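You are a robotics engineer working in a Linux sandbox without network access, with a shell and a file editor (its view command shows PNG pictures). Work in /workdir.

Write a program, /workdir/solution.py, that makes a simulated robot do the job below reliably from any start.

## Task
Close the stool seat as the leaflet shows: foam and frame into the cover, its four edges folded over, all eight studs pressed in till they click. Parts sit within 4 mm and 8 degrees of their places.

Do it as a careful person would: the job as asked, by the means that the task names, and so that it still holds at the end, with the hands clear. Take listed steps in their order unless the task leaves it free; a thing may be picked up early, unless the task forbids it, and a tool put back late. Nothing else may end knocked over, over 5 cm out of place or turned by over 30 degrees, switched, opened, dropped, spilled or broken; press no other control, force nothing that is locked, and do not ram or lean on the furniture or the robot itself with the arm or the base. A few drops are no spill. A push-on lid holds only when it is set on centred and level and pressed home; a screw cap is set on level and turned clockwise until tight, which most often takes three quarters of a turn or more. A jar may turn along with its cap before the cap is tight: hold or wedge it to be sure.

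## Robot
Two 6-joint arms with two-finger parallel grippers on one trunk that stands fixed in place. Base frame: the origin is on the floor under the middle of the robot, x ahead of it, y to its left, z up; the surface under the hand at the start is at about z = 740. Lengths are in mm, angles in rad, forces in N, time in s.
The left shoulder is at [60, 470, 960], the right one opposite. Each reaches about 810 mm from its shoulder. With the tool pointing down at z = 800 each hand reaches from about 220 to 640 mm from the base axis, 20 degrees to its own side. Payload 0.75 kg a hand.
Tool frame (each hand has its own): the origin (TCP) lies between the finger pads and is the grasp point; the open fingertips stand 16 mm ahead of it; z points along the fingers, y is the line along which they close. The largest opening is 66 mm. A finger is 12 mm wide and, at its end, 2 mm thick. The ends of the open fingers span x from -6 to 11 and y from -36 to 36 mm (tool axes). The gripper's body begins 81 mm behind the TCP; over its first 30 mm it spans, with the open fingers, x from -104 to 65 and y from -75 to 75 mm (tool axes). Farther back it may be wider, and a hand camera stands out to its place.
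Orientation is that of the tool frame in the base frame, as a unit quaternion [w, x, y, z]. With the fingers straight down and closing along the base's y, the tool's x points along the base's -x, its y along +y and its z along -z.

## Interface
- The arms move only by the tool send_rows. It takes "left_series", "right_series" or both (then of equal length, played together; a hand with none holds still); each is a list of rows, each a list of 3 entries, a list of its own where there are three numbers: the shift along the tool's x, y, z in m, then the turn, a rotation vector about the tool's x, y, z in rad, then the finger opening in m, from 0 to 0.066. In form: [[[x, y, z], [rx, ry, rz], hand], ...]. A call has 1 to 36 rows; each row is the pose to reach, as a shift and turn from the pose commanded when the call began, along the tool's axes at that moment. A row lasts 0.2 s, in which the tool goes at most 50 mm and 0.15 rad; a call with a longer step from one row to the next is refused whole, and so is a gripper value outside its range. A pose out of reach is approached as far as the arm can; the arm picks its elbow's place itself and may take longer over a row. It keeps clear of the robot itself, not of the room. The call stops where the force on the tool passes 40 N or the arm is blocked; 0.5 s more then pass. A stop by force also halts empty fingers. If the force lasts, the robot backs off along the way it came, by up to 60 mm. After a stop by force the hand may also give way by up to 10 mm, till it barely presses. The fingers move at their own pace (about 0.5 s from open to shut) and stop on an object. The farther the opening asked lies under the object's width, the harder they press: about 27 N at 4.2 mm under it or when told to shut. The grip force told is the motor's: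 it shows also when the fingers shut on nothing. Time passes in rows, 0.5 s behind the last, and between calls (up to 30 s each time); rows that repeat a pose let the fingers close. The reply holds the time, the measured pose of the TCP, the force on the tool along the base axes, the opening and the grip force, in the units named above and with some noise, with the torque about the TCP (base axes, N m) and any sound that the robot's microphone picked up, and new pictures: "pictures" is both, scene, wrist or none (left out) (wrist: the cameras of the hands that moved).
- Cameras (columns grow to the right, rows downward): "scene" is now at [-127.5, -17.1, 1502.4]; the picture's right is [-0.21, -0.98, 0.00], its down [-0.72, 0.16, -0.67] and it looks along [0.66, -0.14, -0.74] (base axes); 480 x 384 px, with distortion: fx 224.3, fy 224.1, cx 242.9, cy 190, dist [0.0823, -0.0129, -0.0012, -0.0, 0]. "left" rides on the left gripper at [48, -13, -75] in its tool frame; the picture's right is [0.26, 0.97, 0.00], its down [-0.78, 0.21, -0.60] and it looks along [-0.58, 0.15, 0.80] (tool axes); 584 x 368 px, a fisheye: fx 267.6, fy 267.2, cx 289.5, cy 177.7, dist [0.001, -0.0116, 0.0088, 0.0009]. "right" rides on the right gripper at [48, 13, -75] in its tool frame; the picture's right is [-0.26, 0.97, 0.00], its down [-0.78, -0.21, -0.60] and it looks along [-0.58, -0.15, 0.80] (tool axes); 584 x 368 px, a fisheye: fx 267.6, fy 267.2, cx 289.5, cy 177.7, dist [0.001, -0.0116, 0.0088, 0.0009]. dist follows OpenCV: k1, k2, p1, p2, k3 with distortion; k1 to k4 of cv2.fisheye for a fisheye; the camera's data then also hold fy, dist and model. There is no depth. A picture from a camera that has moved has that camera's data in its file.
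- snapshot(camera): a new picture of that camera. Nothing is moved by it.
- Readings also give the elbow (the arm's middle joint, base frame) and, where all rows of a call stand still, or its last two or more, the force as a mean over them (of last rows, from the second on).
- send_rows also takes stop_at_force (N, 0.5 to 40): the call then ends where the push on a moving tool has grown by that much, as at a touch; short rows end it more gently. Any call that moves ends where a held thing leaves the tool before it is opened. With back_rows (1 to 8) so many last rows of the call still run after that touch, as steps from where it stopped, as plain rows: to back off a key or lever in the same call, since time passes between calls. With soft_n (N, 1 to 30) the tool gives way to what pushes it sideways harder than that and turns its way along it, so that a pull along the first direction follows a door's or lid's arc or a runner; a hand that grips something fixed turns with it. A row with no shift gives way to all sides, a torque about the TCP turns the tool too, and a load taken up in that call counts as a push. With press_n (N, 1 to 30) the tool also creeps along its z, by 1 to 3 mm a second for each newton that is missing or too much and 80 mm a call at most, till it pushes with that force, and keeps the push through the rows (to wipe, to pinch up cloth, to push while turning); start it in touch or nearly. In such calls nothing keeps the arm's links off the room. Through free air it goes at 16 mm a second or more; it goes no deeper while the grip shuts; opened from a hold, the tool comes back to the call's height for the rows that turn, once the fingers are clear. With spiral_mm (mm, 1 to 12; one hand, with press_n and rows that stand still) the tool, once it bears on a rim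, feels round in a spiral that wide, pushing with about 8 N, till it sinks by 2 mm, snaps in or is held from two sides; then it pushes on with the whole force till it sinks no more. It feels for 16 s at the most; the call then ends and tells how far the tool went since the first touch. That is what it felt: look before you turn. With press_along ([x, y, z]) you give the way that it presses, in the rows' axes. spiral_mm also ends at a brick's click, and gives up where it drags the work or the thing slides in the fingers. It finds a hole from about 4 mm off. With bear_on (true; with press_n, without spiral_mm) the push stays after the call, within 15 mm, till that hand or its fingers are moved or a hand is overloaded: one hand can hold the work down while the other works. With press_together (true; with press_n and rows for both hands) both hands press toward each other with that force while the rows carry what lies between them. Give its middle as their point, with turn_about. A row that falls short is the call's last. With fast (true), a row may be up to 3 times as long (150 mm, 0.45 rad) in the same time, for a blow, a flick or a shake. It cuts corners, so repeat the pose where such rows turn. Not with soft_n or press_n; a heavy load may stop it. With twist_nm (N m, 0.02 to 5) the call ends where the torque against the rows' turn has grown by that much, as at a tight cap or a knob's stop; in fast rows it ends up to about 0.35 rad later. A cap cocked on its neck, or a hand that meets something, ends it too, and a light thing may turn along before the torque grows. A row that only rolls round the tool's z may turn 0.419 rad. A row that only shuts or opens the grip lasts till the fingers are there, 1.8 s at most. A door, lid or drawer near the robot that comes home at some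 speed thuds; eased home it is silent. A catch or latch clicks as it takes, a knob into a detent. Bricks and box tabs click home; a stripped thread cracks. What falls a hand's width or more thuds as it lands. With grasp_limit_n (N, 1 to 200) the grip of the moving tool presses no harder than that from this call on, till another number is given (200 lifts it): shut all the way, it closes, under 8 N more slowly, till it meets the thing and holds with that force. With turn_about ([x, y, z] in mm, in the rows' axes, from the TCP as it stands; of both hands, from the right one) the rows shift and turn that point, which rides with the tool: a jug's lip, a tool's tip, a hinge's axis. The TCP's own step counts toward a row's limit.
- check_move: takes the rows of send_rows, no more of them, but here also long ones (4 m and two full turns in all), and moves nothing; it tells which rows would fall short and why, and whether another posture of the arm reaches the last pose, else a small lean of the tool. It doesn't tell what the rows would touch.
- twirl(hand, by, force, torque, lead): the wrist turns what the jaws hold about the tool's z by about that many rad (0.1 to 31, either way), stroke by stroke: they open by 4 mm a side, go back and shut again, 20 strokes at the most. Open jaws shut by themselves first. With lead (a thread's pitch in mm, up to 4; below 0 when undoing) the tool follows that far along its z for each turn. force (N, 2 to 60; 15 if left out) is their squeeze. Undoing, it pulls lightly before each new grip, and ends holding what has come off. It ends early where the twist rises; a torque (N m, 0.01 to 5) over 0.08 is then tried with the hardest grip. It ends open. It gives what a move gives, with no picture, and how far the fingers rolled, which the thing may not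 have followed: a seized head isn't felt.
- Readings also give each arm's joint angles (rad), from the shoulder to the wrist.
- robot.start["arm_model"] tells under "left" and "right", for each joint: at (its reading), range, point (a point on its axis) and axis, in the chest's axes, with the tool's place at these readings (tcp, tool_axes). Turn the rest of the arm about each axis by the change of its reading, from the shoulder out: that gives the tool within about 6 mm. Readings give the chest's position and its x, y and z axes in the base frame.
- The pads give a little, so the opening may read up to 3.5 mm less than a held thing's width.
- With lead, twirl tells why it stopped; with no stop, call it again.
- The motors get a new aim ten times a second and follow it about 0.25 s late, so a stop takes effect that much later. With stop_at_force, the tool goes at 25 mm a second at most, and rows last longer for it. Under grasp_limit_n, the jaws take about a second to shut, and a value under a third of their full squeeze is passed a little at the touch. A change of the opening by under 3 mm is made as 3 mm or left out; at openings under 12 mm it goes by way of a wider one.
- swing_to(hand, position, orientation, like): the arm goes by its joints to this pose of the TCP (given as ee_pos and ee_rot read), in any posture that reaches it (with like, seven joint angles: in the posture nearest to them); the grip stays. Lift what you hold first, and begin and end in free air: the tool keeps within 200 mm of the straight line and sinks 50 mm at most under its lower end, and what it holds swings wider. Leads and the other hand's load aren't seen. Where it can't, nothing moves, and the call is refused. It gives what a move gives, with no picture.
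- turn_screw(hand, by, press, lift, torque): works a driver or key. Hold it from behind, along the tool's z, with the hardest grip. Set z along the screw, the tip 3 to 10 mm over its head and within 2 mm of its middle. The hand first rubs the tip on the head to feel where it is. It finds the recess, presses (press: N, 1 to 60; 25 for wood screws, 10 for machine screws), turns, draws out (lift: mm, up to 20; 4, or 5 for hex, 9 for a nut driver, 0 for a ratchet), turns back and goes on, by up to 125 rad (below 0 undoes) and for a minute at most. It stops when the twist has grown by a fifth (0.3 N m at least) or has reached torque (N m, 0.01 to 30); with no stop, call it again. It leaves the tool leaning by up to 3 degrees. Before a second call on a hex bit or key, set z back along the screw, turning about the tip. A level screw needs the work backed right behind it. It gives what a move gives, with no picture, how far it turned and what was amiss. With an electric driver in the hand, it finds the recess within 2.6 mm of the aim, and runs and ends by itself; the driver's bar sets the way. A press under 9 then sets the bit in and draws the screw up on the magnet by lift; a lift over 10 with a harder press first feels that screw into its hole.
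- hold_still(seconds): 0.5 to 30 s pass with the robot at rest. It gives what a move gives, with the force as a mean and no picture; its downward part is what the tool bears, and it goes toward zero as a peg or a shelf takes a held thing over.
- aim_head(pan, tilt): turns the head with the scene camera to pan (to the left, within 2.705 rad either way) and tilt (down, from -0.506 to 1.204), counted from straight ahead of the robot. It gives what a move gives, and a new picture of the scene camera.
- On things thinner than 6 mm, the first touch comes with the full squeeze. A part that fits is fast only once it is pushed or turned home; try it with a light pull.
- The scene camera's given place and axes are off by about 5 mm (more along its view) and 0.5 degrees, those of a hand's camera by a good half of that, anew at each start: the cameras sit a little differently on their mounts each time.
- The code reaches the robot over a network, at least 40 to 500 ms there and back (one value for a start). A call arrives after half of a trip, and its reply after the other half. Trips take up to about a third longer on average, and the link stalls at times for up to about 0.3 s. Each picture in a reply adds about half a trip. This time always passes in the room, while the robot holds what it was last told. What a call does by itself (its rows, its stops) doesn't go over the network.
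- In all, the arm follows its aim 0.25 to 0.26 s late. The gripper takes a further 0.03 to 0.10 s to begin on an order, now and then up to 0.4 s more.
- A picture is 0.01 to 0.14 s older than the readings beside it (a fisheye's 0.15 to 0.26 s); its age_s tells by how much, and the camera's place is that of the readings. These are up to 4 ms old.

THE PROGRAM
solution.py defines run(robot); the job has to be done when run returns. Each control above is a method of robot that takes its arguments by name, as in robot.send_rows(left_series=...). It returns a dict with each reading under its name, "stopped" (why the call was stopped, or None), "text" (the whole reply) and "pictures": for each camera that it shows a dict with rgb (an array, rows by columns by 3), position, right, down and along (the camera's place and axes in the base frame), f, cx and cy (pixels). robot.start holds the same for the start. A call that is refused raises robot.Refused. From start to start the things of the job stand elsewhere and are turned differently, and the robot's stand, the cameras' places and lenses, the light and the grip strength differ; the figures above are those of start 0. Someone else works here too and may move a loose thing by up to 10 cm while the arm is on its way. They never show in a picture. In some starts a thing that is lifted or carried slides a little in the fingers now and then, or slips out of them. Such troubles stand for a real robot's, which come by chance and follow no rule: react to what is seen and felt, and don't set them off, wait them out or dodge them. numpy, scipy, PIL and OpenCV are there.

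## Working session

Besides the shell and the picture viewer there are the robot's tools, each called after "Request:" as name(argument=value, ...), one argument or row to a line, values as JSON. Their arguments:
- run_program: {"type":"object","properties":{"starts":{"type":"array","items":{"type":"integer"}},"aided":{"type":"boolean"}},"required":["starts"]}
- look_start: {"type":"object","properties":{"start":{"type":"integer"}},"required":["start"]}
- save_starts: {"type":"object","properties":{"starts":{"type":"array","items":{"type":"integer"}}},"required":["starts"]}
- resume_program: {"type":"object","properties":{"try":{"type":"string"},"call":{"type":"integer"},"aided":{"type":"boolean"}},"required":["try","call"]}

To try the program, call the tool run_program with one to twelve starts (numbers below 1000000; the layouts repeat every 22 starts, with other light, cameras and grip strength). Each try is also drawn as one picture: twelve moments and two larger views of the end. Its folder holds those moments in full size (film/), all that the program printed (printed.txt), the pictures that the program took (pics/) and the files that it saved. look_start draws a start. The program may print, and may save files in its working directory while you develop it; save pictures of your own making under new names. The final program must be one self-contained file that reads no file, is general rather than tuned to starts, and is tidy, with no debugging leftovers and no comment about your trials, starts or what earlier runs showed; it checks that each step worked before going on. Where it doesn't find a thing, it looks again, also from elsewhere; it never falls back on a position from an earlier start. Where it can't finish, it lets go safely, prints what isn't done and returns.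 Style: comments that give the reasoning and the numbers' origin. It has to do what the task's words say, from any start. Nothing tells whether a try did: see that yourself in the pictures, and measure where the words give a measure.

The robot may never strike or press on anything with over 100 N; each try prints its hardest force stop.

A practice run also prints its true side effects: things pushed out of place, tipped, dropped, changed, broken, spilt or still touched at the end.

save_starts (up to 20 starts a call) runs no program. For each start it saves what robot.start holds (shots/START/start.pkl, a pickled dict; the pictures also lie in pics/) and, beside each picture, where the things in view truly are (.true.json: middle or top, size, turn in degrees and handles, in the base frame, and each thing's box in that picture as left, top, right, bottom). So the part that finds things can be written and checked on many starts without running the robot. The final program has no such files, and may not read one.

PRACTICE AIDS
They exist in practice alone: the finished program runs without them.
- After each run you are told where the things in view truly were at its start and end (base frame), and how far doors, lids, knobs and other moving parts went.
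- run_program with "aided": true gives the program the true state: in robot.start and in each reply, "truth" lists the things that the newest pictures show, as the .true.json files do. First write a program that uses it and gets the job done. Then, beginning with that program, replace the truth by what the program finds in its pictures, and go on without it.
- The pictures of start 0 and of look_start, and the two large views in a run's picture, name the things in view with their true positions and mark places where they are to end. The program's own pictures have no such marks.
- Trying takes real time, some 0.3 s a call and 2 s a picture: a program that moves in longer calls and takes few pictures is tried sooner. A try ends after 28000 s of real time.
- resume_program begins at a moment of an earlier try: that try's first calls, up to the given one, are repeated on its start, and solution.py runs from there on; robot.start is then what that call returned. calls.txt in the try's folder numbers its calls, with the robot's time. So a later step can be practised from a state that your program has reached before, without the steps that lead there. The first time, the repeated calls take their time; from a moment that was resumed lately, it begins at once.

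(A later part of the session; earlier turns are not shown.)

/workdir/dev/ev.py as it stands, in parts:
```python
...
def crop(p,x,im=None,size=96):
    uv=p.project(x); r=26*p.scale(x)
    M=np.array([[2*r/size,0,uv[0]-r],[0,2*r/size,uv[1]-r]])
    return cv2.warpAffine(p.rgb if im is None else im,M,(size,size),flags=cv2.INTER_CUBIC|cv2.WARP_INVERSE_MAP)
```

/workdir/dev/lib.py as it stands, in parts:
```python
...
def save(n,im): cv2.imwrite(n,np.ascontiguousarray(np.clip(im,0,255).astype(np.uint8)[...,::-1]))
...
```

Request:
run_program(
  starts=[254,255,256,257,258,260,262,263,264,266,273,274],
)

```text
start 254: the program ran to its end; ended at 1246 s after 633 calls; force stops 0; side effects: none; picture: runs/090_start254/film.png
truly, at the start (base frame, mm): sewn seat cover middle [420.0, -39.0, 764.0], turned 101.0 degrees; cored foam cushion middle [379.0, 298.0, 760.0], turned 100.0 degrees; webbed stool frame middle [384.0, -383.0, 750.0], turned 6.0 degrees; seat stud middle [659.0, -471.0, 754.0], turned 36.0 degrees; seat stud middle [713.0, -421.0, 754.0], turned 82.0 degrees; seat stud middle [774.0, -322.0, 754.0], turned 87.0 degrees; seat stud middle [646.0, -411.0, 754.0], turned -98.0 degrees; left cover edge middle [451.0, -196.0, 790.0], turned to 132.1 degrees (shut 0.0, open 140.0); notched rail middle [468.0, 735.0, 764.0], turned -90.0 degrees; back cover edge middle [278.0, -66.0, 790.0], turned to 132.1 degrees (shut 0.0, open 140.0); long cleat middle [403.0, 822.0, 746.0], turned -90.0 degrees; front cover edge middle [563.0, -11.0, 790.0], turned to 132.1 degrees (shut 0.0, open 140.0); stud block middle [596.0, -410.0, 752.0], turned -90.0 degrees; right cover edge middle [390.0, 119.0, 790.0], turned to 132.1 degrees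 (shut 0.0, open 140.0)
truly, at the end (base frame, mm): sewn seat cover middle [371.0, -8.0, 764.0], turned 92.0 degrees; cored foam cushion middle [373.0, -8.0, 764.0], turned -88.0 degrees; webbed stool frame middle [372.0, -7.0, 794.0], turned -88.0 degrees; seat stud middle [471.0, 67.0, 806.0], turned -46.0 degrees; seat stud middle [267.0, 59.0, 806.0], turned 122.0 degrees; seat stud middle [309.0, 108.0, 806.0], turned 74.0 degrees; seat stud middle [425.0, 112.0, 806.0], turned 167.0 degrees; seat stud middle [272.0, -81.0, 806.0], turned -169.0 degrees; seat stud middle [434.0, -122.0, 806.0], turned -167.0 degrees; seat stud middle [476.0, -73.0, 806.0], turned 61.0 degrees; seat stud middle [318.0, -126.0, 806.0], turned -65.0 degrees; left cover edge middle [376.0, -135.0, 803.0], turned to -0.0 degrees (shut 0.0, open 140.0); stud block middle [596.0, -410.0, 752.0], turned -90.0 degrees; right cover edge middle [367.0, 120.0, 803.0], turned to -0.0 degrees (shut 0.0, open 140.0); notched rail middle [468.0, 735.0, 764.0], turned -90.0 degrees; stud block middle [596.0, 250.0, 752.0], turned -90.0 degrees
truly, parts that move: left cover edge turns from 0 (shut) to 140 (open) degrees: 132.1 at the start, -0 to 132.7 on the way, -0 at the end; back cover edge turns from 0 (shut) to 140 (open) degrees: 132.1 at the start, -0 to 132.4 on the way, -0 at the end; front cover edge turns from 0 (shut) to 140 (open) degrees: 132.1 at the start, -0 to 132.5 on the way, -0 at the end; right cover edge turns from 0 (shut) to 140 (open) degrees: 132.1 at the start, -0 to 132.6 on the way, -0 at the end

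start 255: the program ran to its end; ended at 1609 s after 736 calls; force stops 0; side effects: none; picture: runs/090_start255/film.png
truly, at the start (base frame, mm): sewn seat cover middle [364.0, 17.0, 764.0], turned -90.0 degrees; cored foam cushion middle [350.0, 349.0, 760.0], turned 5.0 degrees; webbed stool frame middle [365.0, -323.0, 750.0], turned -2.0 degrees; seat stud middle [676.0, 378.0, 754.0], turned -17.0 degrees; seat stud middle [557.0, 160.0, 754.0], turned 128.0 degrees; seat stud middle [682.0, 250.0, 754.0], turned -131.0 degrees; seat stud middle [629.0, -308.0, 754.0], turned 122.0 degrees; seat stud middle [670.0, -375.0, 754.0], turned -61.0 degrees; seat stud middle [444.0, -503.0, 754.0], turned -151.0 degrees; seat stud middle [555.0, -214.0, 754.0], turned -75.0 degrees; right cover edge middle [363.0, -144.0, 790.0], turned to 132.0 degrees (shut 0.0, open 140.0); left cover edge middle [365.0, 177.0, 790.0], turned to 132.0 degrees (shut 0.0, open 140.0); front cover edge middle [219.0, 17.0, 790.0], turned to 132.0 degrees (shut 0.0, open 140.0); stud block middle [546.0, -360.0, 752.0], turned -90.0 degrees; back cover edge middle [510.0, 16.0, 790.0], turned to 132.0 degrees (shut 0.0, open 140.0); leaflet middle [727.0, -40.0, 873.0], turned -89.0 degrees
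truly, at the end (base frame, mm): sewn seat cover middle [373.0, -7.0, 764.0], turned -91.0 degrees; cored foam cushion middle [374.0, -8.0, 764.0], turned -91.0 degrees; webbed stool frame middle [374.0, -6.0, 794.0], turned -91.0 degrees; seat stud middle [434.0, 110.0, 806.0], turned -7.0 degrees; seat stud middle [477.0, 62.0, 806.0], turned -22.0 degrees; seat stud middle [318.0, 112.0, 806.0], turned -153.0 degrees; seat stud middle [273.0, 66.0, 806.0], turned -104.0 degrees; seat stud middle [271.0, -74.0, 806.0], turned 175.0 degrees; seat stud middle [475.0, -78.0, 806.0], turned 118.0 degrees; seat stud middle [314.0, -122.0, 806.0], turned -56.0 degrees; seat stud middle [430.0, -124.0, 806.0], turned -61.0 degrees; stud block middle [546.0, -360.0, 752.0], turned -90.0 degrees; stud block middle [546.0, 300.0, 752.0], turned -90.0 degrees; right cover edge middle [371.0, -135.0, 803.0], turned to -0.0 degrees (shut 0.0, open 140.0); left cover edge middle [376.0, 121.0, 803.0], turned to -0.0 degrees (shut 0.0, open 140.0); notched rail middle [418.0, 785.0, 764.0], turned -90.0 degrees
truly, parts that move: right cover edge turns from 0 (shut) to 140 (open) degrees: 132 at the start, -0 to 132.7 on the way, -0 at the end; left cover edge turns from 0 (shut) to 140 (open) degrees: 132 at the start, -0 to 132.6 on the way, -0 at the end; front cover edge turns from 0 (shut) to 140 (open) degrees: 132 at the start, -0 to 132.3 on the way, -0 at the end; back cover edge turns from 0 (shut) to 140 (open) degrees: 132 at the start, -0 to 132.5 on the way, -0 at the end
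setting a stud: a stud is not where it was
setting a stud: a stud is not where it was

start 256: the program ran to its end; ended at 1642 s after 716 calls; force stops 0; side effects: none; picture: runs/090_start256/film.png
truly, at the start (base frame, mm): sewn seat cover middle [389.0, -16.0, 764.0], turned -84.0 degrees; cored foam cushion middle [362.0, 359.0, 760.0], turned -7.0 degrees; webbed stool frame middle [335.0, -348.0, 750.0], turned -3.0 degrees; seat stud middle [588.0, 136.0, 754.0], turned -154.0 degrees; seat stud middle [692.0, 423.0, 754.0], turned 16.0 degrees; seat stud middle [610.0, 261.0, 754.0], turned 48.0 degrees; seat stud middle [505.0, -201.0, 754.0], turned -27.0 degrees; seat stud middle [628.0, -102.0, 754.0], turned -109.0 degrees; seat stud middle [699.0, -370.0, 754.0], turned -91.0 degrees; right cover edge middle [407.0, -175.0, 790.0], turned to 132.0 degrees (shut 0.0, open 140.0); left cover edge middle [371.0, 144.0, 790.0], turned to 132.0 degrees (shut 0.0, open 140.0); front cover edge middle [244.0, -32.0, 790.0], turned to 132.0 degrees (shut 0.0, open 140.0); back cover edge middle [533.0, 1.0, 790.0], turned to 132.0 degrees (shut 0.0, open 140.0); stud block middle [546.0, -360.0, 752.0], turned -90.0 degrees
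truly, at the end (base frame, mm): sewn seat cover middle [366.0, 0.0, 764.0], turned -90.0 degrees; cored foam cushion middle [365.0, 1.0, 764.0], turned -90.0 degrees; webbed stool frame middle [366.0, 1.0, 794.0], turned -90.0 degrees; seat stud middle [309.0, 118.0, 806.0], turned -98.0 degrees; seat stud middle [425.0, 118.0, 806.0], turned -8.0 degrees; seat stud middle [265.0, 72.0, 806.0], turned 93.0 degrees; seat stud middle [468.0, -70.0, 806.0], turned -25.0 degrees; seat stud middle [469.0, 70.0, 806.0], turned -124.0 degrees; seat stud middle [423.0, -116.0, 806.0], turned -24.0 degrees; seat stud middle [264.0, -68.0, 806.0], turned -26.0 degrees; seat stud middle [307.0, -116.0, 806.0], turned 34.0 degrees; stud block middle [546.0, -360.0, 752.0], turned -90.0 degrees; stud block middle [546.0, 300.0, 752.0], turned -90.0 degrees; left cover edge middle [367.0, 128.0, 803.0], turned to -0.0 degrees (shut 0.0, open 140.0); right cover edge middle [366.0, -128.0, 803.0], turned to -0.0 degrees (shut 0.0, open 140.0); notched rail middle [418.0, 785.0, 764.0], turned -90.0 degrees
truly, parts that move: right cover edge turns from 0 (shut) to 140 (open) degrees: 132 at the start, -0 to 132.8 on the way, -0 at the end; left cover edge turns from 0 (shut) to 140 (open) degrees: 132 at the start, -0 to 132.7 on the way, -0 at the end; front cover edge turns from 0 (shut) to 140 (open) degrees: 132 at the start, -0 to 132.3 on the way, -0 at the end; back cover edge turns from 0 (shut) to 140 (open) degrees: 132 at the start, -0 to 132.6 on the way, -0 at the end
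putting the foam in: the foam is not where it was
setting a stud: a stud is harder to get at than it seemed

start 257: the program ran to its end; ended at 1500 s after 695 calls; force stops 0; side effects: none; picture: runs/090_start257/film.png
truly, at the start (base frame, mm): sewn seat cover middle [376.0, -29.0, 764.0], turned -94.0 degrees; cored foam cushion middle [357.0, 315.0, 760.0], turned 89.0 degrees; webbed stool frame middle [341.0, -366.0, 750.0], turned 6.0 degrees; seat stud middle [671.0, 228.0, 754.0], turned 83.0 degrees; seat stud middle [726.0, 246.0, 754.0], turned -38.0 degrees; seat stud middle [519.0, 317.0, 762.0], turned 18.0 degrees; seat stud middle [699.0, -440.0, 754.0], turned 5.0 degrees; seat stud middle [599.0, -124.0, 754.0], turned 7.0 degrees; left cover edge middle [387.0, 131.0, 790.0], turned to 132.0 degrees (shut 0.0, open 140.0); right cover edge middle [364.0, -189.0, 790.0], turned to 132.0 degrees (shut 0.0, open 140.0); front cover edge middle [230.0, -19.0, 790.0], turned to 132.0 degrees (shut 0.0, open 140.0); back cover edge middle [521.0, -40.0, 790.0], turned to 132.0 degrees (shut 0.0, open 140.0); stud block middle [546.0, -360.0, 752.0], turned -90.0 degrees; stud block middle [543.0, 311.0, 752.0], turned -88.0 degrees
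truly, at the end (base frame, mm): sewn seat cover middle [365.0, -5.0, 764.0], turned -90.0 degrees; cored foam cushion middle [367.0, -6.0, 764.0], turned -90.0 degrees; webbed stool frame middle [365.0, -5.0, 794.0], turned 90.0 degrees; seat stud middle [263.0, 66.0, 806.0], turned 40.0 degrees; seat stud middle [424.0, 112.0, 806.0], turned -12.0 degrees; seat stud middle [467.0, 65.0, 806.0], turned -25.0 degrees; seat stud middle [308.0, 113.0, 806.0], turned -126.0 degrees; seat stud middle [466.0, -75.0, 806.0], turned 123.0 degrees; seat stud middle [422.0, -122.0, 806.0], turned 17.0 degrees; seat stud middle [262.0, -74.0, 806.0], turned -43.0 degrees; seat stud middle [306.0, -121.0, 806.0], turned 4.0 degrees; stud block middle [546.0, -360.0, 752.0], turned -90.0 degrees; stud block middle [542.0, 312.0, 752.0], turned -89.0 degrees; right cover edge middle [364.0, -133.0, 803.0], turned to -0.0 degrees (shut 0.0, open 140.0); left cover edge middle [366.0, 123.0, 803.0], turned to -0.0 degrees (shut 0.0, open 140.0); notched rail middle [418.0, 785.0, 764.0], turned -90.0 degrees
truly, parts that move: left cover edge turns from 0 (shut) to 140 (open) degrees: 132 at the start, -0 to 132.6 on the way, -0 at the end; right cover edge turns from 0 (shut) to 140 (open) degrees: 132 at the start, -0 to 132.7 on the way, -0 at the end; front cover edge turns from 0 (shut) to 140 (open) degrees: 132 at the start, -0 to 132.3 on the way, -0 at the end; back cover edge turns from 0 (shut) to 140 (open) degrees: 132 at the start, -0 to 132.5 on the way, -0 at the end
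setting a stud: a stud is not where it was
setting a stud: a stud is not where it was

start 258: the program ran to its end; ended at 1751 s after 740 calls; force stops 0; side effects: none; picture: runs/090_start258/film.png
truly, at the start (base frame, mm): sewn seat cover middle [376.0, -111.0, 764.0], turned -96.0 degrees; cored foam cushion middle [393.0, 264.0, 760.0], turned -10.0 degrees; webbed stool frame middle [384.0, -453.0, 750.0], turned 3.0 degrees; seat stud middle [663.0, 185.0, 754.0], turned 111.0 degrees; seat stud middle [605.0, 386.0, 754.0], turned -105.0 degrees; seat stud middle [720.0, 262.0, 754.0], turned -171.0 degrees; seat stud middle [548.0, 32.0, 754.0], turned 126.0 degrees; seat stud middle [786.0, -364.0, 754.0], turned -153.0 degrees; seat stud middle [581.0, -557.0, 754.0], turned 165.0 degrees; seat stud middle [736.0, -413.0, 754.0], turned 89.0 degrees; right cover edge middle [360.0, -271.0, 790.0], turned to 132.1 degrees (shut 0.0, open 140.0); stud block middle [596.0, -410.0, 752.0], turned -90.0 degrees; left cover edge middle [393.0, 48.0, 790.0], turned to 132.1 degrees (shut 0.0, open 140.0); back cover edge middle [521.0, -126.0, 790.0], turned to 132.1 degrees (shut 0.0, open 140.0); front cover edge middle [232.0, -96.0, 790.0], turned to 132.1 degrees (shut 0.0, open 140.0)
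truly, at the end (base frame, mm): sewn seat cover middle [376.0, 1.0, 764.0], turned -90.0 degrees; cored foam cushion middle [377.0, 1.0, 764.0], turned 90.0 degrees; webbed stool frame middle [376.0, 1.0, 794.0], turned 90.0 degrees; seat stud middle [274.0, 70.0, 806.0], turned 101.0 degrees; seat stud middle [317.0, 118.0, 806.0], turned -50.0 degrees; seat stud middle [433.0, 118.0, 806.0], turned -145.0 degrees; seat stud middle [478.0, 71.0, 806.0], turned 45.0 degrees; seat stud middle [478.0, -69.0, 806.0], turned -73.0 degrees; seat stud middle [274.0, -70.0, 806.0], turned -5.0 degrees; seat stud middle [318.0, -116.0, 806.0], turned -21.0 degrees; seat stud middle [434.0, -116.0, 806.0], turned 171.0 degrees; stud block middle [596.0, -410.0, 752.0], turned -90.0 degrees; left cover edge middle [375.0, 129.0, 803.0], turned to -0.0 degrees (shut 0.0, open 140.0); right cover edge middle [376.0, -127.0, 803.0], turned to -0.0 degrees (shut 0.0, open 140.0); notched rail middle [468.0, 735.0, 764.0], turned -90.0 degrees; stud block middle [596.0, 250.0, 752.0], turned -90.0 degrees
truly, parts that move: right cover edge turns from 0 (shut) to 140 (open) degrees: 132.1 at the start, -0 to 132.9 on the way, -0 at the end; left cover edge turns from 0 (shut) to 140 (open) degrees: 132.1 at the start, -0 to 132.8 on the way, -0 at the end; back cover edge turns from 0 (shut) to 140 (open) degrees: 132.1 at the start, -0 to 132.7 on the way, -0 at the end; front cover edge turns from 0 (shut) to 140 (open) degrees: 132.1 at the start, -0 to 132.5 on the way, -0 at the end
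putting the frame in: the frame is not where it was
putting the frame in: the frame has slipped out of the fingers
setting a stud: a stud is not where it was

start 260: the program ran to its end; ended at 1297 s after 647 calls; force stops 0; side effects: none; picture: runs/090_start260/film.png
truly, at the start (base frame, mm): sewn seat cover middle [371.0, -11.0, 764.0], turned -95.0 degrees; cored foam cushion middle [361.0, 351.0, 760.0], turned 2.0 degrees; webbed stool frame middle [331.0, -330.0, 750.0], turned -5.0 degrees; seat stud middle [421.0, 183.0, 754.0], turned 140.0 degrees; seat stud middle [673.0, 202.0, 754.0], turned 88.0 degrees; seat stud middle [495.0, 190.0, 754.0], turned 13.0 degrees; seat stud middle [612.0, 186.0, 754.0], turned -65.0 degrees; seat stud middle [519.0, -237.0, 754.0], turned 46.0 degrees; seat stud middle [709.0, -472.0, 754.0], turned 165.0 degrees; seat stud middle [652.0, -374.0, 754.0], turned -142.0 degrees; seat stud middle [645.0, -454.0, 754.0], turned 35.0 degrees; left cover edge middle [384.0, 149.0, 790.0], turned to 132.0 degrees (shut 0.0, open 140.0); front cover edge middle [226.0, 1.0, 790.0], turned to 132.0 degrees (shut 0.0, open 140.0); back cover edge middle [516.0, -23.0, 790.0], turned to 132.0 degrees (shut 0.0, open 140.0); right cover edge middle [358.0, -171.0, 790.0], turned to 132.0 degrees (shut 0.0, open 140.0); stud block middle [546.0, -360.0, 752.0], turned -90.0 degrees
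truly, at the end (base frame, mm): sewn seat cover middle [376.0, 2.0, 764.0], turned -90.0 degrees; cored foam cushion middle [377.0, 0.0, 764.0], turned -90.0 degrees; webbed stool frame middle [376.0, 2.0, 794.0], turned 90.0 degrees; seat stud middle [319.0, 119.0, 806.0], turned -113.0 degrees; seat stud middle [478.0, 72.0, 806.0], turned 84.0 degrees; seat stud middle [274.0, 72.0, 806.0], turned 88.0 degrees; seat stud middle [435.0, 119.0, 806.0], turned -78.0 degrees; seat stud middle [318.0, -115.0, 806.0], turned 60.0 degrees; seat stud middle [478.0, -68.0, 806.0], turned -121.0 degrees; seat stud middle [434.0, -115.0, 806.0], turned -109.0 degrees; seat stud middle [274.0, -68.0, 806.0], turned 109.0 degrees; stud block middle [546.0, -360.0, 752.0], turned -90.0 degrees; stud block middle [546.0, 300.0, 752.0], turned -90.0 degrees; left cover edge middle [376.0, 129.0, 803.0], turned to -0.0 degrees (shut 0.0, open 140.0); right cover edge middle [376.0, -126.0, 803.0], turned to -0.0 degrees (shut 0.0, open 140.0); notched rail middle [418.0, 785.0, 764.0], turned -90.0 degrees
truly, parts that move: left cover edge turns from 0 (shut) to 140 (open) degrees: 132 at the start, -0 to 132.5 on the way, -0 at the end; front cover edge turns from 0 (shut) to 140 (open) degrees: 132 at the start, -0 to 132.3 on the way, -0 at the end; back cover edge turns from 0 (shut) to 140 (open) degrees: 132 at the start, -0 to 132.4 on the way, -0 at the end; right cover edge turns from 0 (shut) to 140 (open) degrees: 132 at the start, -0 to 132.6 on the way, -0 at the end

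start 262: the program ran to its end; ended at 1528 s after 690 calls; force stops 0; side effects: none; picture: runs/090_start262/film.png
truly, at the start (base frame, mm): sewn seat cover middle [390.0, -34.0, 764.0], turned -99.0 degrees; cored foam cushion middle [405.0, 402.0, 760.0], turned -94.0 degrees; webbed stool frame middle [405.0, -381.0, 750.0], turned 8.0 degrees; seat stud middle [452.0, 216.0, 754.0], turned 157.0 degrees; seat stud middle [667.0, 305.0, 754.0], turned 153.0 degrees; seat stud middle [600.0, 149.0, 754.0], turned 174.0 degrees; seat stud middle [379.0, 170.0, 754.0], turned 76.0 degrees; seat stud middle [565.0, -148.0, 754.0], turned 78.0 degrees; seat stud middle [666.0, -493.0, 754.0], turned -7.0 degrees; seat stud middle [728.0, -321.0, 754.0], turned 148.0 degrees; left cover edge middle [414.0, 125.0, 790.0], turned to 132.0 degrees (shut 0.0, open 140.0); right cover edge middle [366.0, -192.0, 790.0], turned to 132.0 degrees (shut 0.0, open 140.0); front cover edge middle [246.0, -12.0, 790.0], turned to 132.0 degrees (shut 0.0, open 140.0); stud block middle [596.0, -360.0, 752.0], turned -90.0 degrees; back cover edge middle [534.0, -55.0, 790.0], turned to 132.0 degrees (shut 0.0, open 140.0); stud block middle [596.0, 300.0, 752.0], turned -90.0 degrees
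truly, at the end (base frame, mm): sewn seat cover middle [370.0, -1.0, 764.0], turned -91.0 degrees; cored foam cushion middle [372.0, -1.0, 764.0], turned -91.0 degrees; webbed stool frame middle [371.0, 0.0, 794.0], turned -91.0 degrees; seat stud middle [269.0, 71.0, 806.0], turned 111.0 degrees; seat stud middle [473.0, 69.0, 806.0], turned -170.0 degrees; seat stud middle [430.0, 116.0, 806.0], turned 150.0 degrees; seat stud middle [314.0, 117.0, 806.0], turned -177.0 degrees; seat stud middle [472.0, -71.0, 806.0], turned 75.0 degrees; seat stud middle [311.0, -117.0, 806.0], turned 162.0 degrees; seat stud middle [268.0, -69.0, 806.0], turned 148.0 degrees; seat stud middle [427.0, -118.0, 806.0], turned -140.0 degrees; right cover edge middle [369.0, -129.0, 803.0], turned to -0.0 degrees (shut 0.0, open 140.0); left cover edge middle [372.0, 127.0, 803.0], turned to -0.0 degrees (shut 0.0, open 140.0); stud block middle [596.0, -360.0, 752.0], turned -90.0 degrees; stud block middle [596.0, 300.0, 752.0], turned -90.0 degrees; notched rail middle [468.0, 785.0, 764.0], turned -90.0 degrees
truly, parts that move: left cover edge turns from 0 (shut) to 140 (open) degrees: 132 at the start, -0 to 132.6 on the way, -0 at the end; right cover edge turns from 0 (shut) to 140 (open) degrees: 132 at the start, -0 to 132.7 on the way, -0 at the end; front cover edge turns from 0 (shut) to 140 (open) degrees: 132 at the start, -0 to 132.3 on the way, -0 at the end; back cover edge turns from 0 (shut) to 140 (open) degrees: 132 at the start, -0 to 132.5 on the way, -0 at the end

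start 263: the program ran to its end; ended at 1600 s after 758 calls; force stops 0; side effects: none; picture: runs/090_start263/film.png
truly, at the start (base frame, mm): sewn seat cover middle [391.0, -12.0, 764.0], turned -84.0 degrees; cored foam cushion middle [345.0, 299.0, 760.0], turned 2.0 degrees; webbed stool frame middle [353.0, -422.0, 750.0], turned -6.0 degrees; seat stud middle [605.0, 427.0, 754.0], turned -163.0 degrees; seat stud middle [637.0, 193.0, 754.0], turned -29.0 degrees; seat stud middle [554.0, 176.0, 754.0], turned 102.0 degrees; seat stud middle [514.0, 408.0, 754.0], turned -123.0 degrees; seat stud middle [611.0, -283.0, 754.0], turned -115.0 degrees; seat stud middle [608.0, -399.0, 754.0], turned 77.0 degrees; seat stud middle [610.0, -496.0, 754.0], turned 34.0 degrees; right cover edge middle [408.0, -172.0, 790.0], turned to 132.0 degrees (shut 0.0, open 140.0); left cover edge middle [374.0, 147.0, 790.0], turned to 132.0 degrees (shut 0.0, open 140.0); front cover edge middle [246.0, -28.0, 790.0], turned to 132.0 degrees (shut 0.0, open 140.0); back cover edge middle [536.0, 3.0, 790.0], turned to 132.0 degrees (shut 0.0, open 140.0); stud block middle [546.0, -360.0, 752.0], turned -90.0 degrees; stud block middle [546.0, 300.0, 752.0], turned -90.0 degrees
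truly, at the end (base frame, mm): sewn seat cover middle [370.0, 5.0, 764.0], turned -91.0 degrees; cored foam cushion middle [372.0, 3.0, 764.0], turned -91.0 degrees; webbed stool frame middle [371.0, 5.0, 794.0], turned 89.0 degrees; seat stud middle [432.0, 121.0, 806.0], turned 72.0 degrees; seat stud middle [475.0, 73.0, 806.0], turned -55.0 degrees; seat stud middle [271.0, 77.0, 806.0], turned 32.0 degrees; seat stud middle [316.0, 123.0, 806.0], turned -156.0 degrees; seat stud middle [426.0, -113.0, 806.0], turned -81.0 degrees; seat stud middle [471.0, -67.0, 806.0], turned 58.0 degrees; seat stud middle [268.0, -62.0, 806.0], turned -146.0 degrees; seat stud middle [310.0, -110.0, 806.0], turned -159.0 degrees; stud block middle [546.0, -360.0, 752.0], turned -90.0 degrees; stud block middle [546.0, 300.0, 752.0], turned -90.0 degrees; right cover edge middle [368.0, -123.0, 803.0], turned to -0.0 degrees (shut 0.0, open 140.0); left cover edge middle [373.0, 133.0, 803.0], turned to -0.0 degrees (shut 0.0, open 140.0); notched rail middle [418.0, 785.0, 764.0], turned -90.0 degrees
truly, parts that move: right cover edge turns from 0 (shut) to 140 (open) degrees: 132 at the start, -0 to 132.7 on the way, -0 at the end; left cover edge turns from 0 (shut) to 140 (open) degrees: 132 at the start, -0 to 132.6 on the way, -0 at the end; front cover edge turns from 0 (shut) to 140 (open) degrees: 132 at the start, -0 to 132.3 on the way, -0 at the end; back cover edge turns from 0 (shut) to 140 (open) degrees: 132 at the start, -0 to 132.5 on the way, -0 at the end
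setting a stud: a stud is not in its hole
setting a stud: a stud is not where it was
setting a stud: an eyelet does not show
setting a stud: a stud is not where it was

start 264: the program ran to its end; ended at 1710 s after 750 calls; force stops 0; side effects: none; picture: runs/090_start264/film.png
truly, at the start (base frame, mm): sewn seat cover middle [382.0, -153.0, 764.0], turned -88.0 degrees; cored foam cushion middle [388.0, 230.0, 760.0], turned 6.0 degrees; webbed stool frame middle [395.0, -487.0, 750.0], turned -13.0 degrees; seat stud middle [641.0, 48.0, 754.0], turned -8.0 degrees; seat stud middle [533.0, 244.0, 754.0], turned 105.0 degrees; seat stud middle [635.0, 194.0, 754.0], turned 98.0 degrees; seat stud middle [711.0, 295.0, 754.0], turned 6.0 degrees; seat stud middle [688.0, -388.0, 754.0], turned 44.0 degrees; seat stud middle [622.0, -252.0, 754.0], turned 161.0 degrees; seat stud middle [735.0, -474.0, 754.0], turned -68.0 degrees; seat stud middle [643.0, -310.0, 754.0], turned 178.0 degrees; left cover edge middle [375.0, 7.0, 790.0], turned to 132.0 degrees (shut 0.0, open 140.0); right cover edge middle [389.0, -313.0, 790.0], turned to 132.0 degrees (shut 0.0, open 140.0); back cover edge middle [527.0, -147.0, 790.0], turned to 132.0 degrees (shut 0.0, open 140.0); front cover edge middle [236.0, -159.0, 790.0], turned to 132.0 degrees (shut 0.0, open 140.0); stud block middle [596.0, -460.0, 752.0], turned -90.0 degrees
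truly, at the end (base frame, mm): sewn seat cover middle [366.0, 4.0, 764.0], turned -89.0 degrees; cored foam cushion middle [368.0, 6.0, 764.0], turned -89.0 degrees; webbed stool frame middle [367.0, 4.0, 794.0], turned 91.0 degrees; seat stud middle [422.0, 122.0, 806.0], turned 41.0 degrees; seat stud middle [467.0, 76.0, 806.0], turned 179.0 degrees; seat stud middle [306.0, 120.0, 806.0], turned -6.0 degrees; seat stud middle [263.0, 72.0, 806.0], turned 11.0 degrees; seat stud middle [427.0, -112.0, 806.0], turned 140.0 degrees; seat stud middle [311.0, -114.0, 806.0], turned -177.0 degrees; seat stud middle [470.0, -64.0, 806.0], turned -25.0 degrees; seat stud middle [266.0, -68.0, 806.0], turned -125.0 degrees; left cover edge middle [364.0, 132.0, 803.0], turned to -0.0 degrees (shut 0.0, open 140.0); stud block middle [596.0, -460.0, 752.0], turned -90.0 degrees; notched rail middle [468.0, 685.0, 764.0], turned -90.0 degrees; right cover edge middle [369.0, -124.0, 803.0], turned to -0.0 degrees (shut 0.0, open 140.0); long cleat middle [403.0, 772.0, 746.0], turned -90.0 degrees
truly, parts that move: left cover edge turns from 0 (shut) to 140 (open) degrees: 132 at the start, -0 to 132.8 on the way, -0 at the end; right cover edge turns from 0 (shut) to 140 (open) degrees: 132 at the start, -0 to 132.9 on the way, -0 at the end; back cover edge turns from 0 (shut) to 140 (open) degrees: 132 at the start, -0 to 132.7 on the way, -0 at the end; front cover edge turns from 0 (shut) to 140 (open) degrees: 132 at the start, -0 to 132.5 on the way, -0 at the end

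start 266: the program ran to its end; ended at 1326 s after 684 calls; force stops 0; side effects: none; picture: runs/090_start266/film.png
truly, at the start (base frame, mm): sewn seat cover middle [402.0, -25.0, 764.0], turned -97.0 degrees; cored foam cushion middle [342.0, 335.0, 760.0], turned 4.0 degrees; webbed stool frame middle [351.0, -339.0, 750.0], turned -8.0 degrees; seat stud middle [585.0, 95.0, 754.0], turned 151.0 degrees; seat stud middle [551.0, 443.0, 754.0], turned -6.0 degrees; seat stud middle [533.0, 174.0, 754.0], turned 135.0 degrees; seat stud middle [641.0, 206.0, 754.0], turned 112.0 degrees; seat stud middle [609.0, -174.0, 754.0], turned 101.0 degrees; seat stud middle [739.0, -346.0, 754.0], turned -21.0 degrees; seat stud middle [597.0, -219.0, 754.0], turned 54.0 degrees; seat stud middle [486.0, -509.0, 754.0], turned -170.0 degrees; left cover edge middle [421.0, 134.0, 790.0], turned to 132.0 degrees (shut 0.0, open 140.0); right cover edge middle [382.0, -185.0, 790.0], turned to 132.0 degrees (shut 0.0, open 140.0); front cover edge middle [257.0, -8.0, 790.0], turned to 132.0 degrees (shut 0.0, open 140.0); back cover edge middle [546.0, -43.0, 790.0], turned to 132.0 degrees (shut 0.0, open 140.0); stud block middle [546.0, -360.0, 752.0], turned -90.0 degrees
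truly, at the end (base frame, mm): sewn seat cover middle [365.0, 4.0, 764.0], turned -89.0 degrees; cored foam cushion middle [366.0, 5.0, 764.0], turned -90.0 degrees; webbed stool frame middle [366.0, 4.0, 794.0], turned -89.0 degrees; seat stud middle [422.0, 122.0, 806.0], turned -142.0 degrees; seat stud middle [263.0, 73.0, 806.0], turned 40.0 degrees; seat stud middle [306.0, 121.0, 806.0], turned -149.0 degrees; seat stud middle [467.0, 75.0, 806.0], turned 90.0 degrees; seat stud middle [264.0, -67.0, 806.0], turned 157.0 degrees; seat stud middle [425.0, -112.0, 806.0], turned 62.0 degrees; seat stud middle [468.0, -65.0, 806.0], turned -72.0 degrees; seat stud middle [309.0, -113.0, 806.0], turned -97.0 degrees; stud block middle [546.0, -360.0, 752.0], turned -90.0 degrees; stud block middle [546.0, 300.0, 752.0], turned -90.0 degrees; left cover edge middle [364.0, 132.0, 803.0], turned to -0.0 degrees (shut 0.0, open 140.0); right cover edge middle [367.0, -124.0, 803.0], turned to -0.0 degrees (shut 0.0, open 140.0); notched rail middle [418.0, 785.0, 764.0], turned -90.0 degrees
truly, parts that move: left cover edge turns from 0 (shut) to 140 (open) degrees: 132 at the start, -0 to 132.5 on the way, -0 at the end; right cover edge turns from 0 (shut) to 140 (open) degrees: 132 at the start, -0 to 132.6 on the way, -0 at the end; front cover edge turns from 0 (shut) to 140 (open) degrees: 132 at the start, -0 to 132.2 on the way, -0 at the end; back cover edge turns from 0 (shut) to 140 (open) degrees: 132 at the start, -0 to 132.4 on the way, -0 at the end
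setting a stud: a stud is not where it was

start 273: the program ran to its end; ended at 1409 s after 678 calls; force stops 0; side effects: none; picture: runs/090_start273/film.png
truly, at the start (base frame, mm): sewn seat cover middle [395.0, -94.0, 764.0], turned -93.0 degrees; cored foam cushion middle [376.0, 300.0, 760.0], turned 1.0 degrees; webbed stool frame middle [410.0, -427.0, 750.0], turned 1.0 degrees; seat stud middle [572.0, 327.0, 762.0], turned 86.0 degrees; seat stud middle [637.0, -47.0, 754.0], turned -14.0 degrees; seat stud middle [658.0, -346.0, 754.0], turned -41.0 degrees; seat stud middle [584.0, -280.0, 754.0], turned 27.0 degrees; notched rail middle [468.0, 735.0, 764.0], turned -90.0 degrees; long cleat middle [403.0, 822.0, 746.0], turned -90.0 degrees; front cover edge middle [250.0, -87.0, 790.0], turned to 132.0 degrees (shut 0.0, open 140.0); right cover edge middle [388.0, -254.0, 790.0], turned to 132.0 degrees (shut 0.0, open 140.0); back cover edge middle [540.0, -100.0, 790.0], turned to 132.0 degrees (shut 0.0, open 140.0); left cover edge middle [402.0, 66.0, 790.0], turned to 132.0 degrees (shut 0.0, open 140.0)
truly, at the end (base frame, mm): sewn seat cover middle [367.0, 3.0, 764.0], turned -89.0 degrees; cored foam cushion middle [367.0, 4.0, 764.0], turned -89.0 degrees; webbed stool frame middle [367.0, 3.0, 794.0], turned 91.0 degrees; seat stud middle [264.0, 71.0, 806.0], turned -179.0 degrees; seat stud middle [307.0, 119.0, 806.0], turned 24.0 degrees; seat stud middle [468.0, 75.0, 806.0], turned -15.0 degrees; seat stud middle [423.0, 121.0, 806.0], turned 62.0 degrees; seat stud middle [427.0, -113.0, 806.0], turned -63.0 degrees; seat stud middle [470.0, -65.0, 806.0], turned 22.0 degrees; seat stud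 middle [311.0, -115.0, 806.0], turned 131.0 degrees; seat stud middle [266.0, -69.0, 806.0], turned 70.0 degrees; stud block middle [596.0, -410.0, 752.0], turned -90.0 degrees; right cover edge middle [369.0, -125.0, 803.0], turned to -0.0 degrees (shut 0.0, open 140.0); left cover edge middle [364.0, 131.0, 803.0], turned to -0.0 degrees (shut 0.0, open 140.0); notched rail middle [468.0, 735.0, 764.0], turned -90.0 degrees; stud block middle [596.0, 250.0, 752.0], turned -90.0 degrees
truly, parts that move: front cover edge turns from 0 (shut) to 140 (open) degrees: 132 at the start, -0 to 132.4 on the way, -0 at the end; right cover edge turns from 0 (shut) to 140 (open) degrees: 132 at the start, -0 to 132.7 on the way, -0 at the end; back cover edge turns from 0 (shut) to 140 (open) degrees: 132 at the start, -0 to 132.5 on the way, -0 at the end; left cover edge turns from 0 (shut) to 140 (open) degrees: 132 at the start, -0 to 132.6 on the way, -0 at the end

start 274: the program ran to its end; ended at 1353 s after 651 calls; force stops 0; side effects: none; picture: runs/090_start274/film.png
truly, at the start (base frame, mm): sewn seat cover middle [376.0, -21.0, 764.0], turned -87.0 degrees; cored foam cushion middle [338.0, 346.0, 760.0], turned -5.0 degrees; webbed stool frame middle [338.0, -387.0, 750.0], turned -4.0 degrees; seat stud middle [651.0, 337.0, 754.0], turned -11.0 degrees; seat stud middle [493.0, 167.0, 754.0], turned 109.0 degrees; seat stud middle [637.0, 295.0, 754.0], turned 167.0 degrees; seat stud middle [659.0, -322.0, 754.0], turned -25.0 degrees; seat stud middle [579.0, -133.0, 754.0], turned 109.0 degrees; seat stud middle [611.0, -210.0, 754.0], turned 163.0 degrees; right cover edge middle [385.0, -182.0, 790.0], turned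 to 132.0 degrees (shut 0.0, open 140.0); left cover edge middle [367.0, 139.0, 790.0], turned to 132.0 degrees (shut 0.0, open 140.0); front cover edge middle [231.0, -29.0, 790.0], turned to 132.0 degrees (shut 0.0, open 140.0); back cover edge middle [521.0, -13.0, 790.0], turned to 132.0 degrees (shut 0.0, open 140.0); stud block middle [546.0, 300.0, 752.0], turned -90.0 degrees; stud block middle [546.0, -360.0, 752.0], turned -90.0 degrees
truly, at the end (base frame, mm): sewn seat cover middle [362.0, 3.0, 764.0], turned -89.0 degrees; cored foam cushion middle [363.0, 2.0, 764.0], turned -89.0 degrees; webbed stool frame middle [362.0, 4.0, 794.0], turned 91.0 degrees; seat stud middle [463.0, 75.0, 806.0], turned -45.0 degrees; seat stud middle [259.0, 72.0, 806.0], turned 117.0 degrees; seat stud middle [303.0, 120.0, 806.0], turned -164.0 degrees; seat stud middle [419.0, 122.0, 806.0], turned 143.0 degrees; seat stud middle [306.0, -114.0, 806.0], turned -99.0 degrees; seat stud middle [465.0, -65.0, 806.0], turned 37.0 degrees; seat stud middle [261.0, -68.0, 806.0], turned 55.0 degrees; seat stud middle [422.0, -112.0, 806.0], turned -102.0 degrees; stud block middle [546.0, -360.0, 752.0], turned -90.0 degrees; stud block middle [546.0, 300.0, 752.0], turned -90.0 degrees; left cover edge middle [360.0, 131.0, 803.0], turned to -0.0 degrees (shut 0.0, open 140.0); right cover edge middle [364.0, -125.0, 803.0], turned to -0.0 degrees (shut 0.0, open 140.0); notched rail middle [418.0, 785.0, 764.0], turned -90.0 degrees
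truly, parts that move: right cover edge turns from 0 (shut) to 140 (open) degrees: 132 at the start, -0 to 132.7 on the way, -0 at the end; left cover edge turns from 0 (shut) to 140 (open) degrees: 132 at the start, -0 to 132.6 on the way, -0 at the end; front cover edge turns from 0 (shut) to 140 (open) degrees: 132 at the start, -0 to 132.4 on the way, -0 at the end; back cover edge turns from 0 (shut) to 140 (open) degrees: 132 at the start, -0 to 132.5 on the way, -0 at the end
```

```bash
cd /workdir && cmp solution.py runs/090_start274/solution.py && echo tested-file; grep -n "open(\|pickle\|dbg\|truth\|imwrite\|/workdir\|sleep" solution.py; grep -n -i "#.*\(trial\|earlier run\|start [0-9]\|runs \)" solution.py; sed -n 1,32p solution.py; grep -n "print(" solution.py | wc -l; cat runs/090_*/printed.txt | sort | uniq -c; ls runs/090_start258/pics | grep png | sed -n 52,80p | tr '\n' ' '; python3 - <<'E'
from PIL import Image, ImageDraw
import glob
S=Image.new('RGB',(1320,800))
for i,r in enumerate(sorted(glob.glob('runs/090_start*'))):
    a=Image.open(sorted(glob.glob(r+'/film/*.png'))[-1]).convert('RGB'); w,h=a.size
    c=a.crop((int(w*.30),int(h*.36),int(w*.72),int(h*.72))).resize((330,266),Image.LANCZOS); ImageDraw.Draw(c).text((4,4),r[-3:],fill='yellow'); S.paste(c,(330*(i%4),266*(i//4)))
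S.save('view/ends.png')
E
```

```text
tested-file
398:# All sizes are measured in the hand cameras' pictures. A part's own x runs along
"""Closes a stool seat: foam and frame into the cover, four edges over, eight studs in.

The arms are soft and their readings are off by degrees, so the program first
calibrates each arm and camera against the parts on the table, and then fits the
parts' outlines to a hand camera's picture before every grip and every placing.
A step is checked by sight, by the fingers' gap or by a stud's snap. One that has
not worked raises Trouble, and is tried again after a new look round.

Lengths are in mm, angles in rad and forces in N; poses are in the base frame.
Grips, views and routes are chosen by costs on one scale: 1 is a slight drawback,
10 a last resort, and what is out of reach or would collide is infinite.
"""
import itertools

import cv2
import numpy as np
from scipy.ndimage import gaussian_filter1d
from scipy.spatial.distance import cdist
from scipy.spatial.transform import Rotation

DEG = np.pi / 180
TABLE = 740.0       # the height of the table's top, as the task gives it
UP = np.array([0.0, 0.0, 1.0])


class Trouble(Exception):
    """A step did not work; the message says what is wrong."""


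# ---------------------------------------------------------------- geometry

def rot_y(a):
6
      1 putting the foam in: the foam is not where it was
      1 putting the frame in: the frame has slipped out of the fingers
      1 putting the frame in: the frame is not where it was
      1 setting a stud: a stud is harder to get at than it seemed
      1 setting a stud: a stud is not in its hole
      8 setting a stud: a stud is not where it was
      1 setting a stud: an eyelet does not show
163_scene.png 164_scene.png 166_right.png 169_right.png 180_scene.png 183_right.png 185_right.png 188_right.png 191_right.png 204_left.png 215_left.png 222_left.png 224_left.png 232_right.png 246_right.png 249_left.png 262_scene.png 264_left.png 275_left.png 277_left.png 289_left.png 292_right.png 303_right.png 306_right.png 308_right.png 320_right.png 322_right.png 326_right.png 342_right.png 
```

View /workdir/view/ends.png

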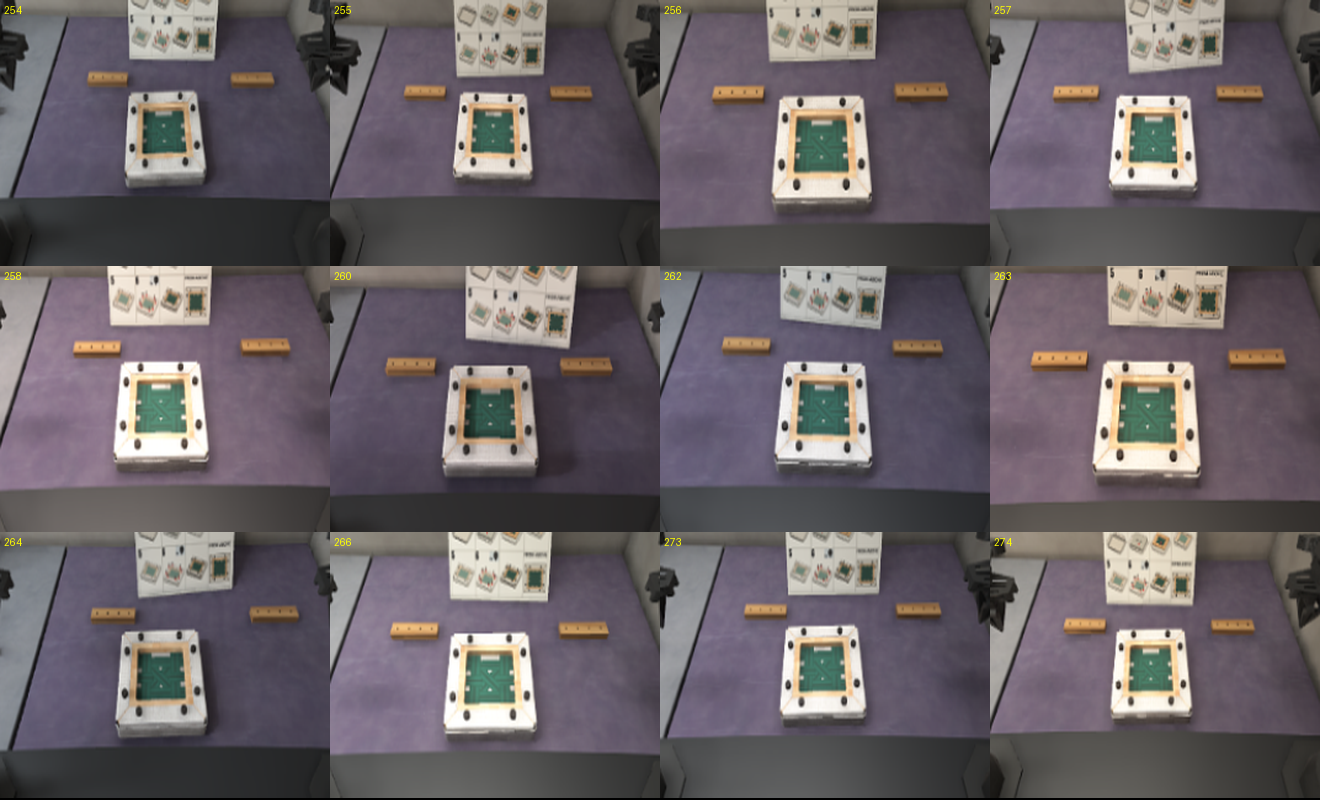

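```bash
cd /workdir && cmp solution.py dev/solution_090.py && echo identical && python -m py_compile solution.py && echo compiles && wc -l solution.py
```

```text
identical
compiles
2547 solution.py
```

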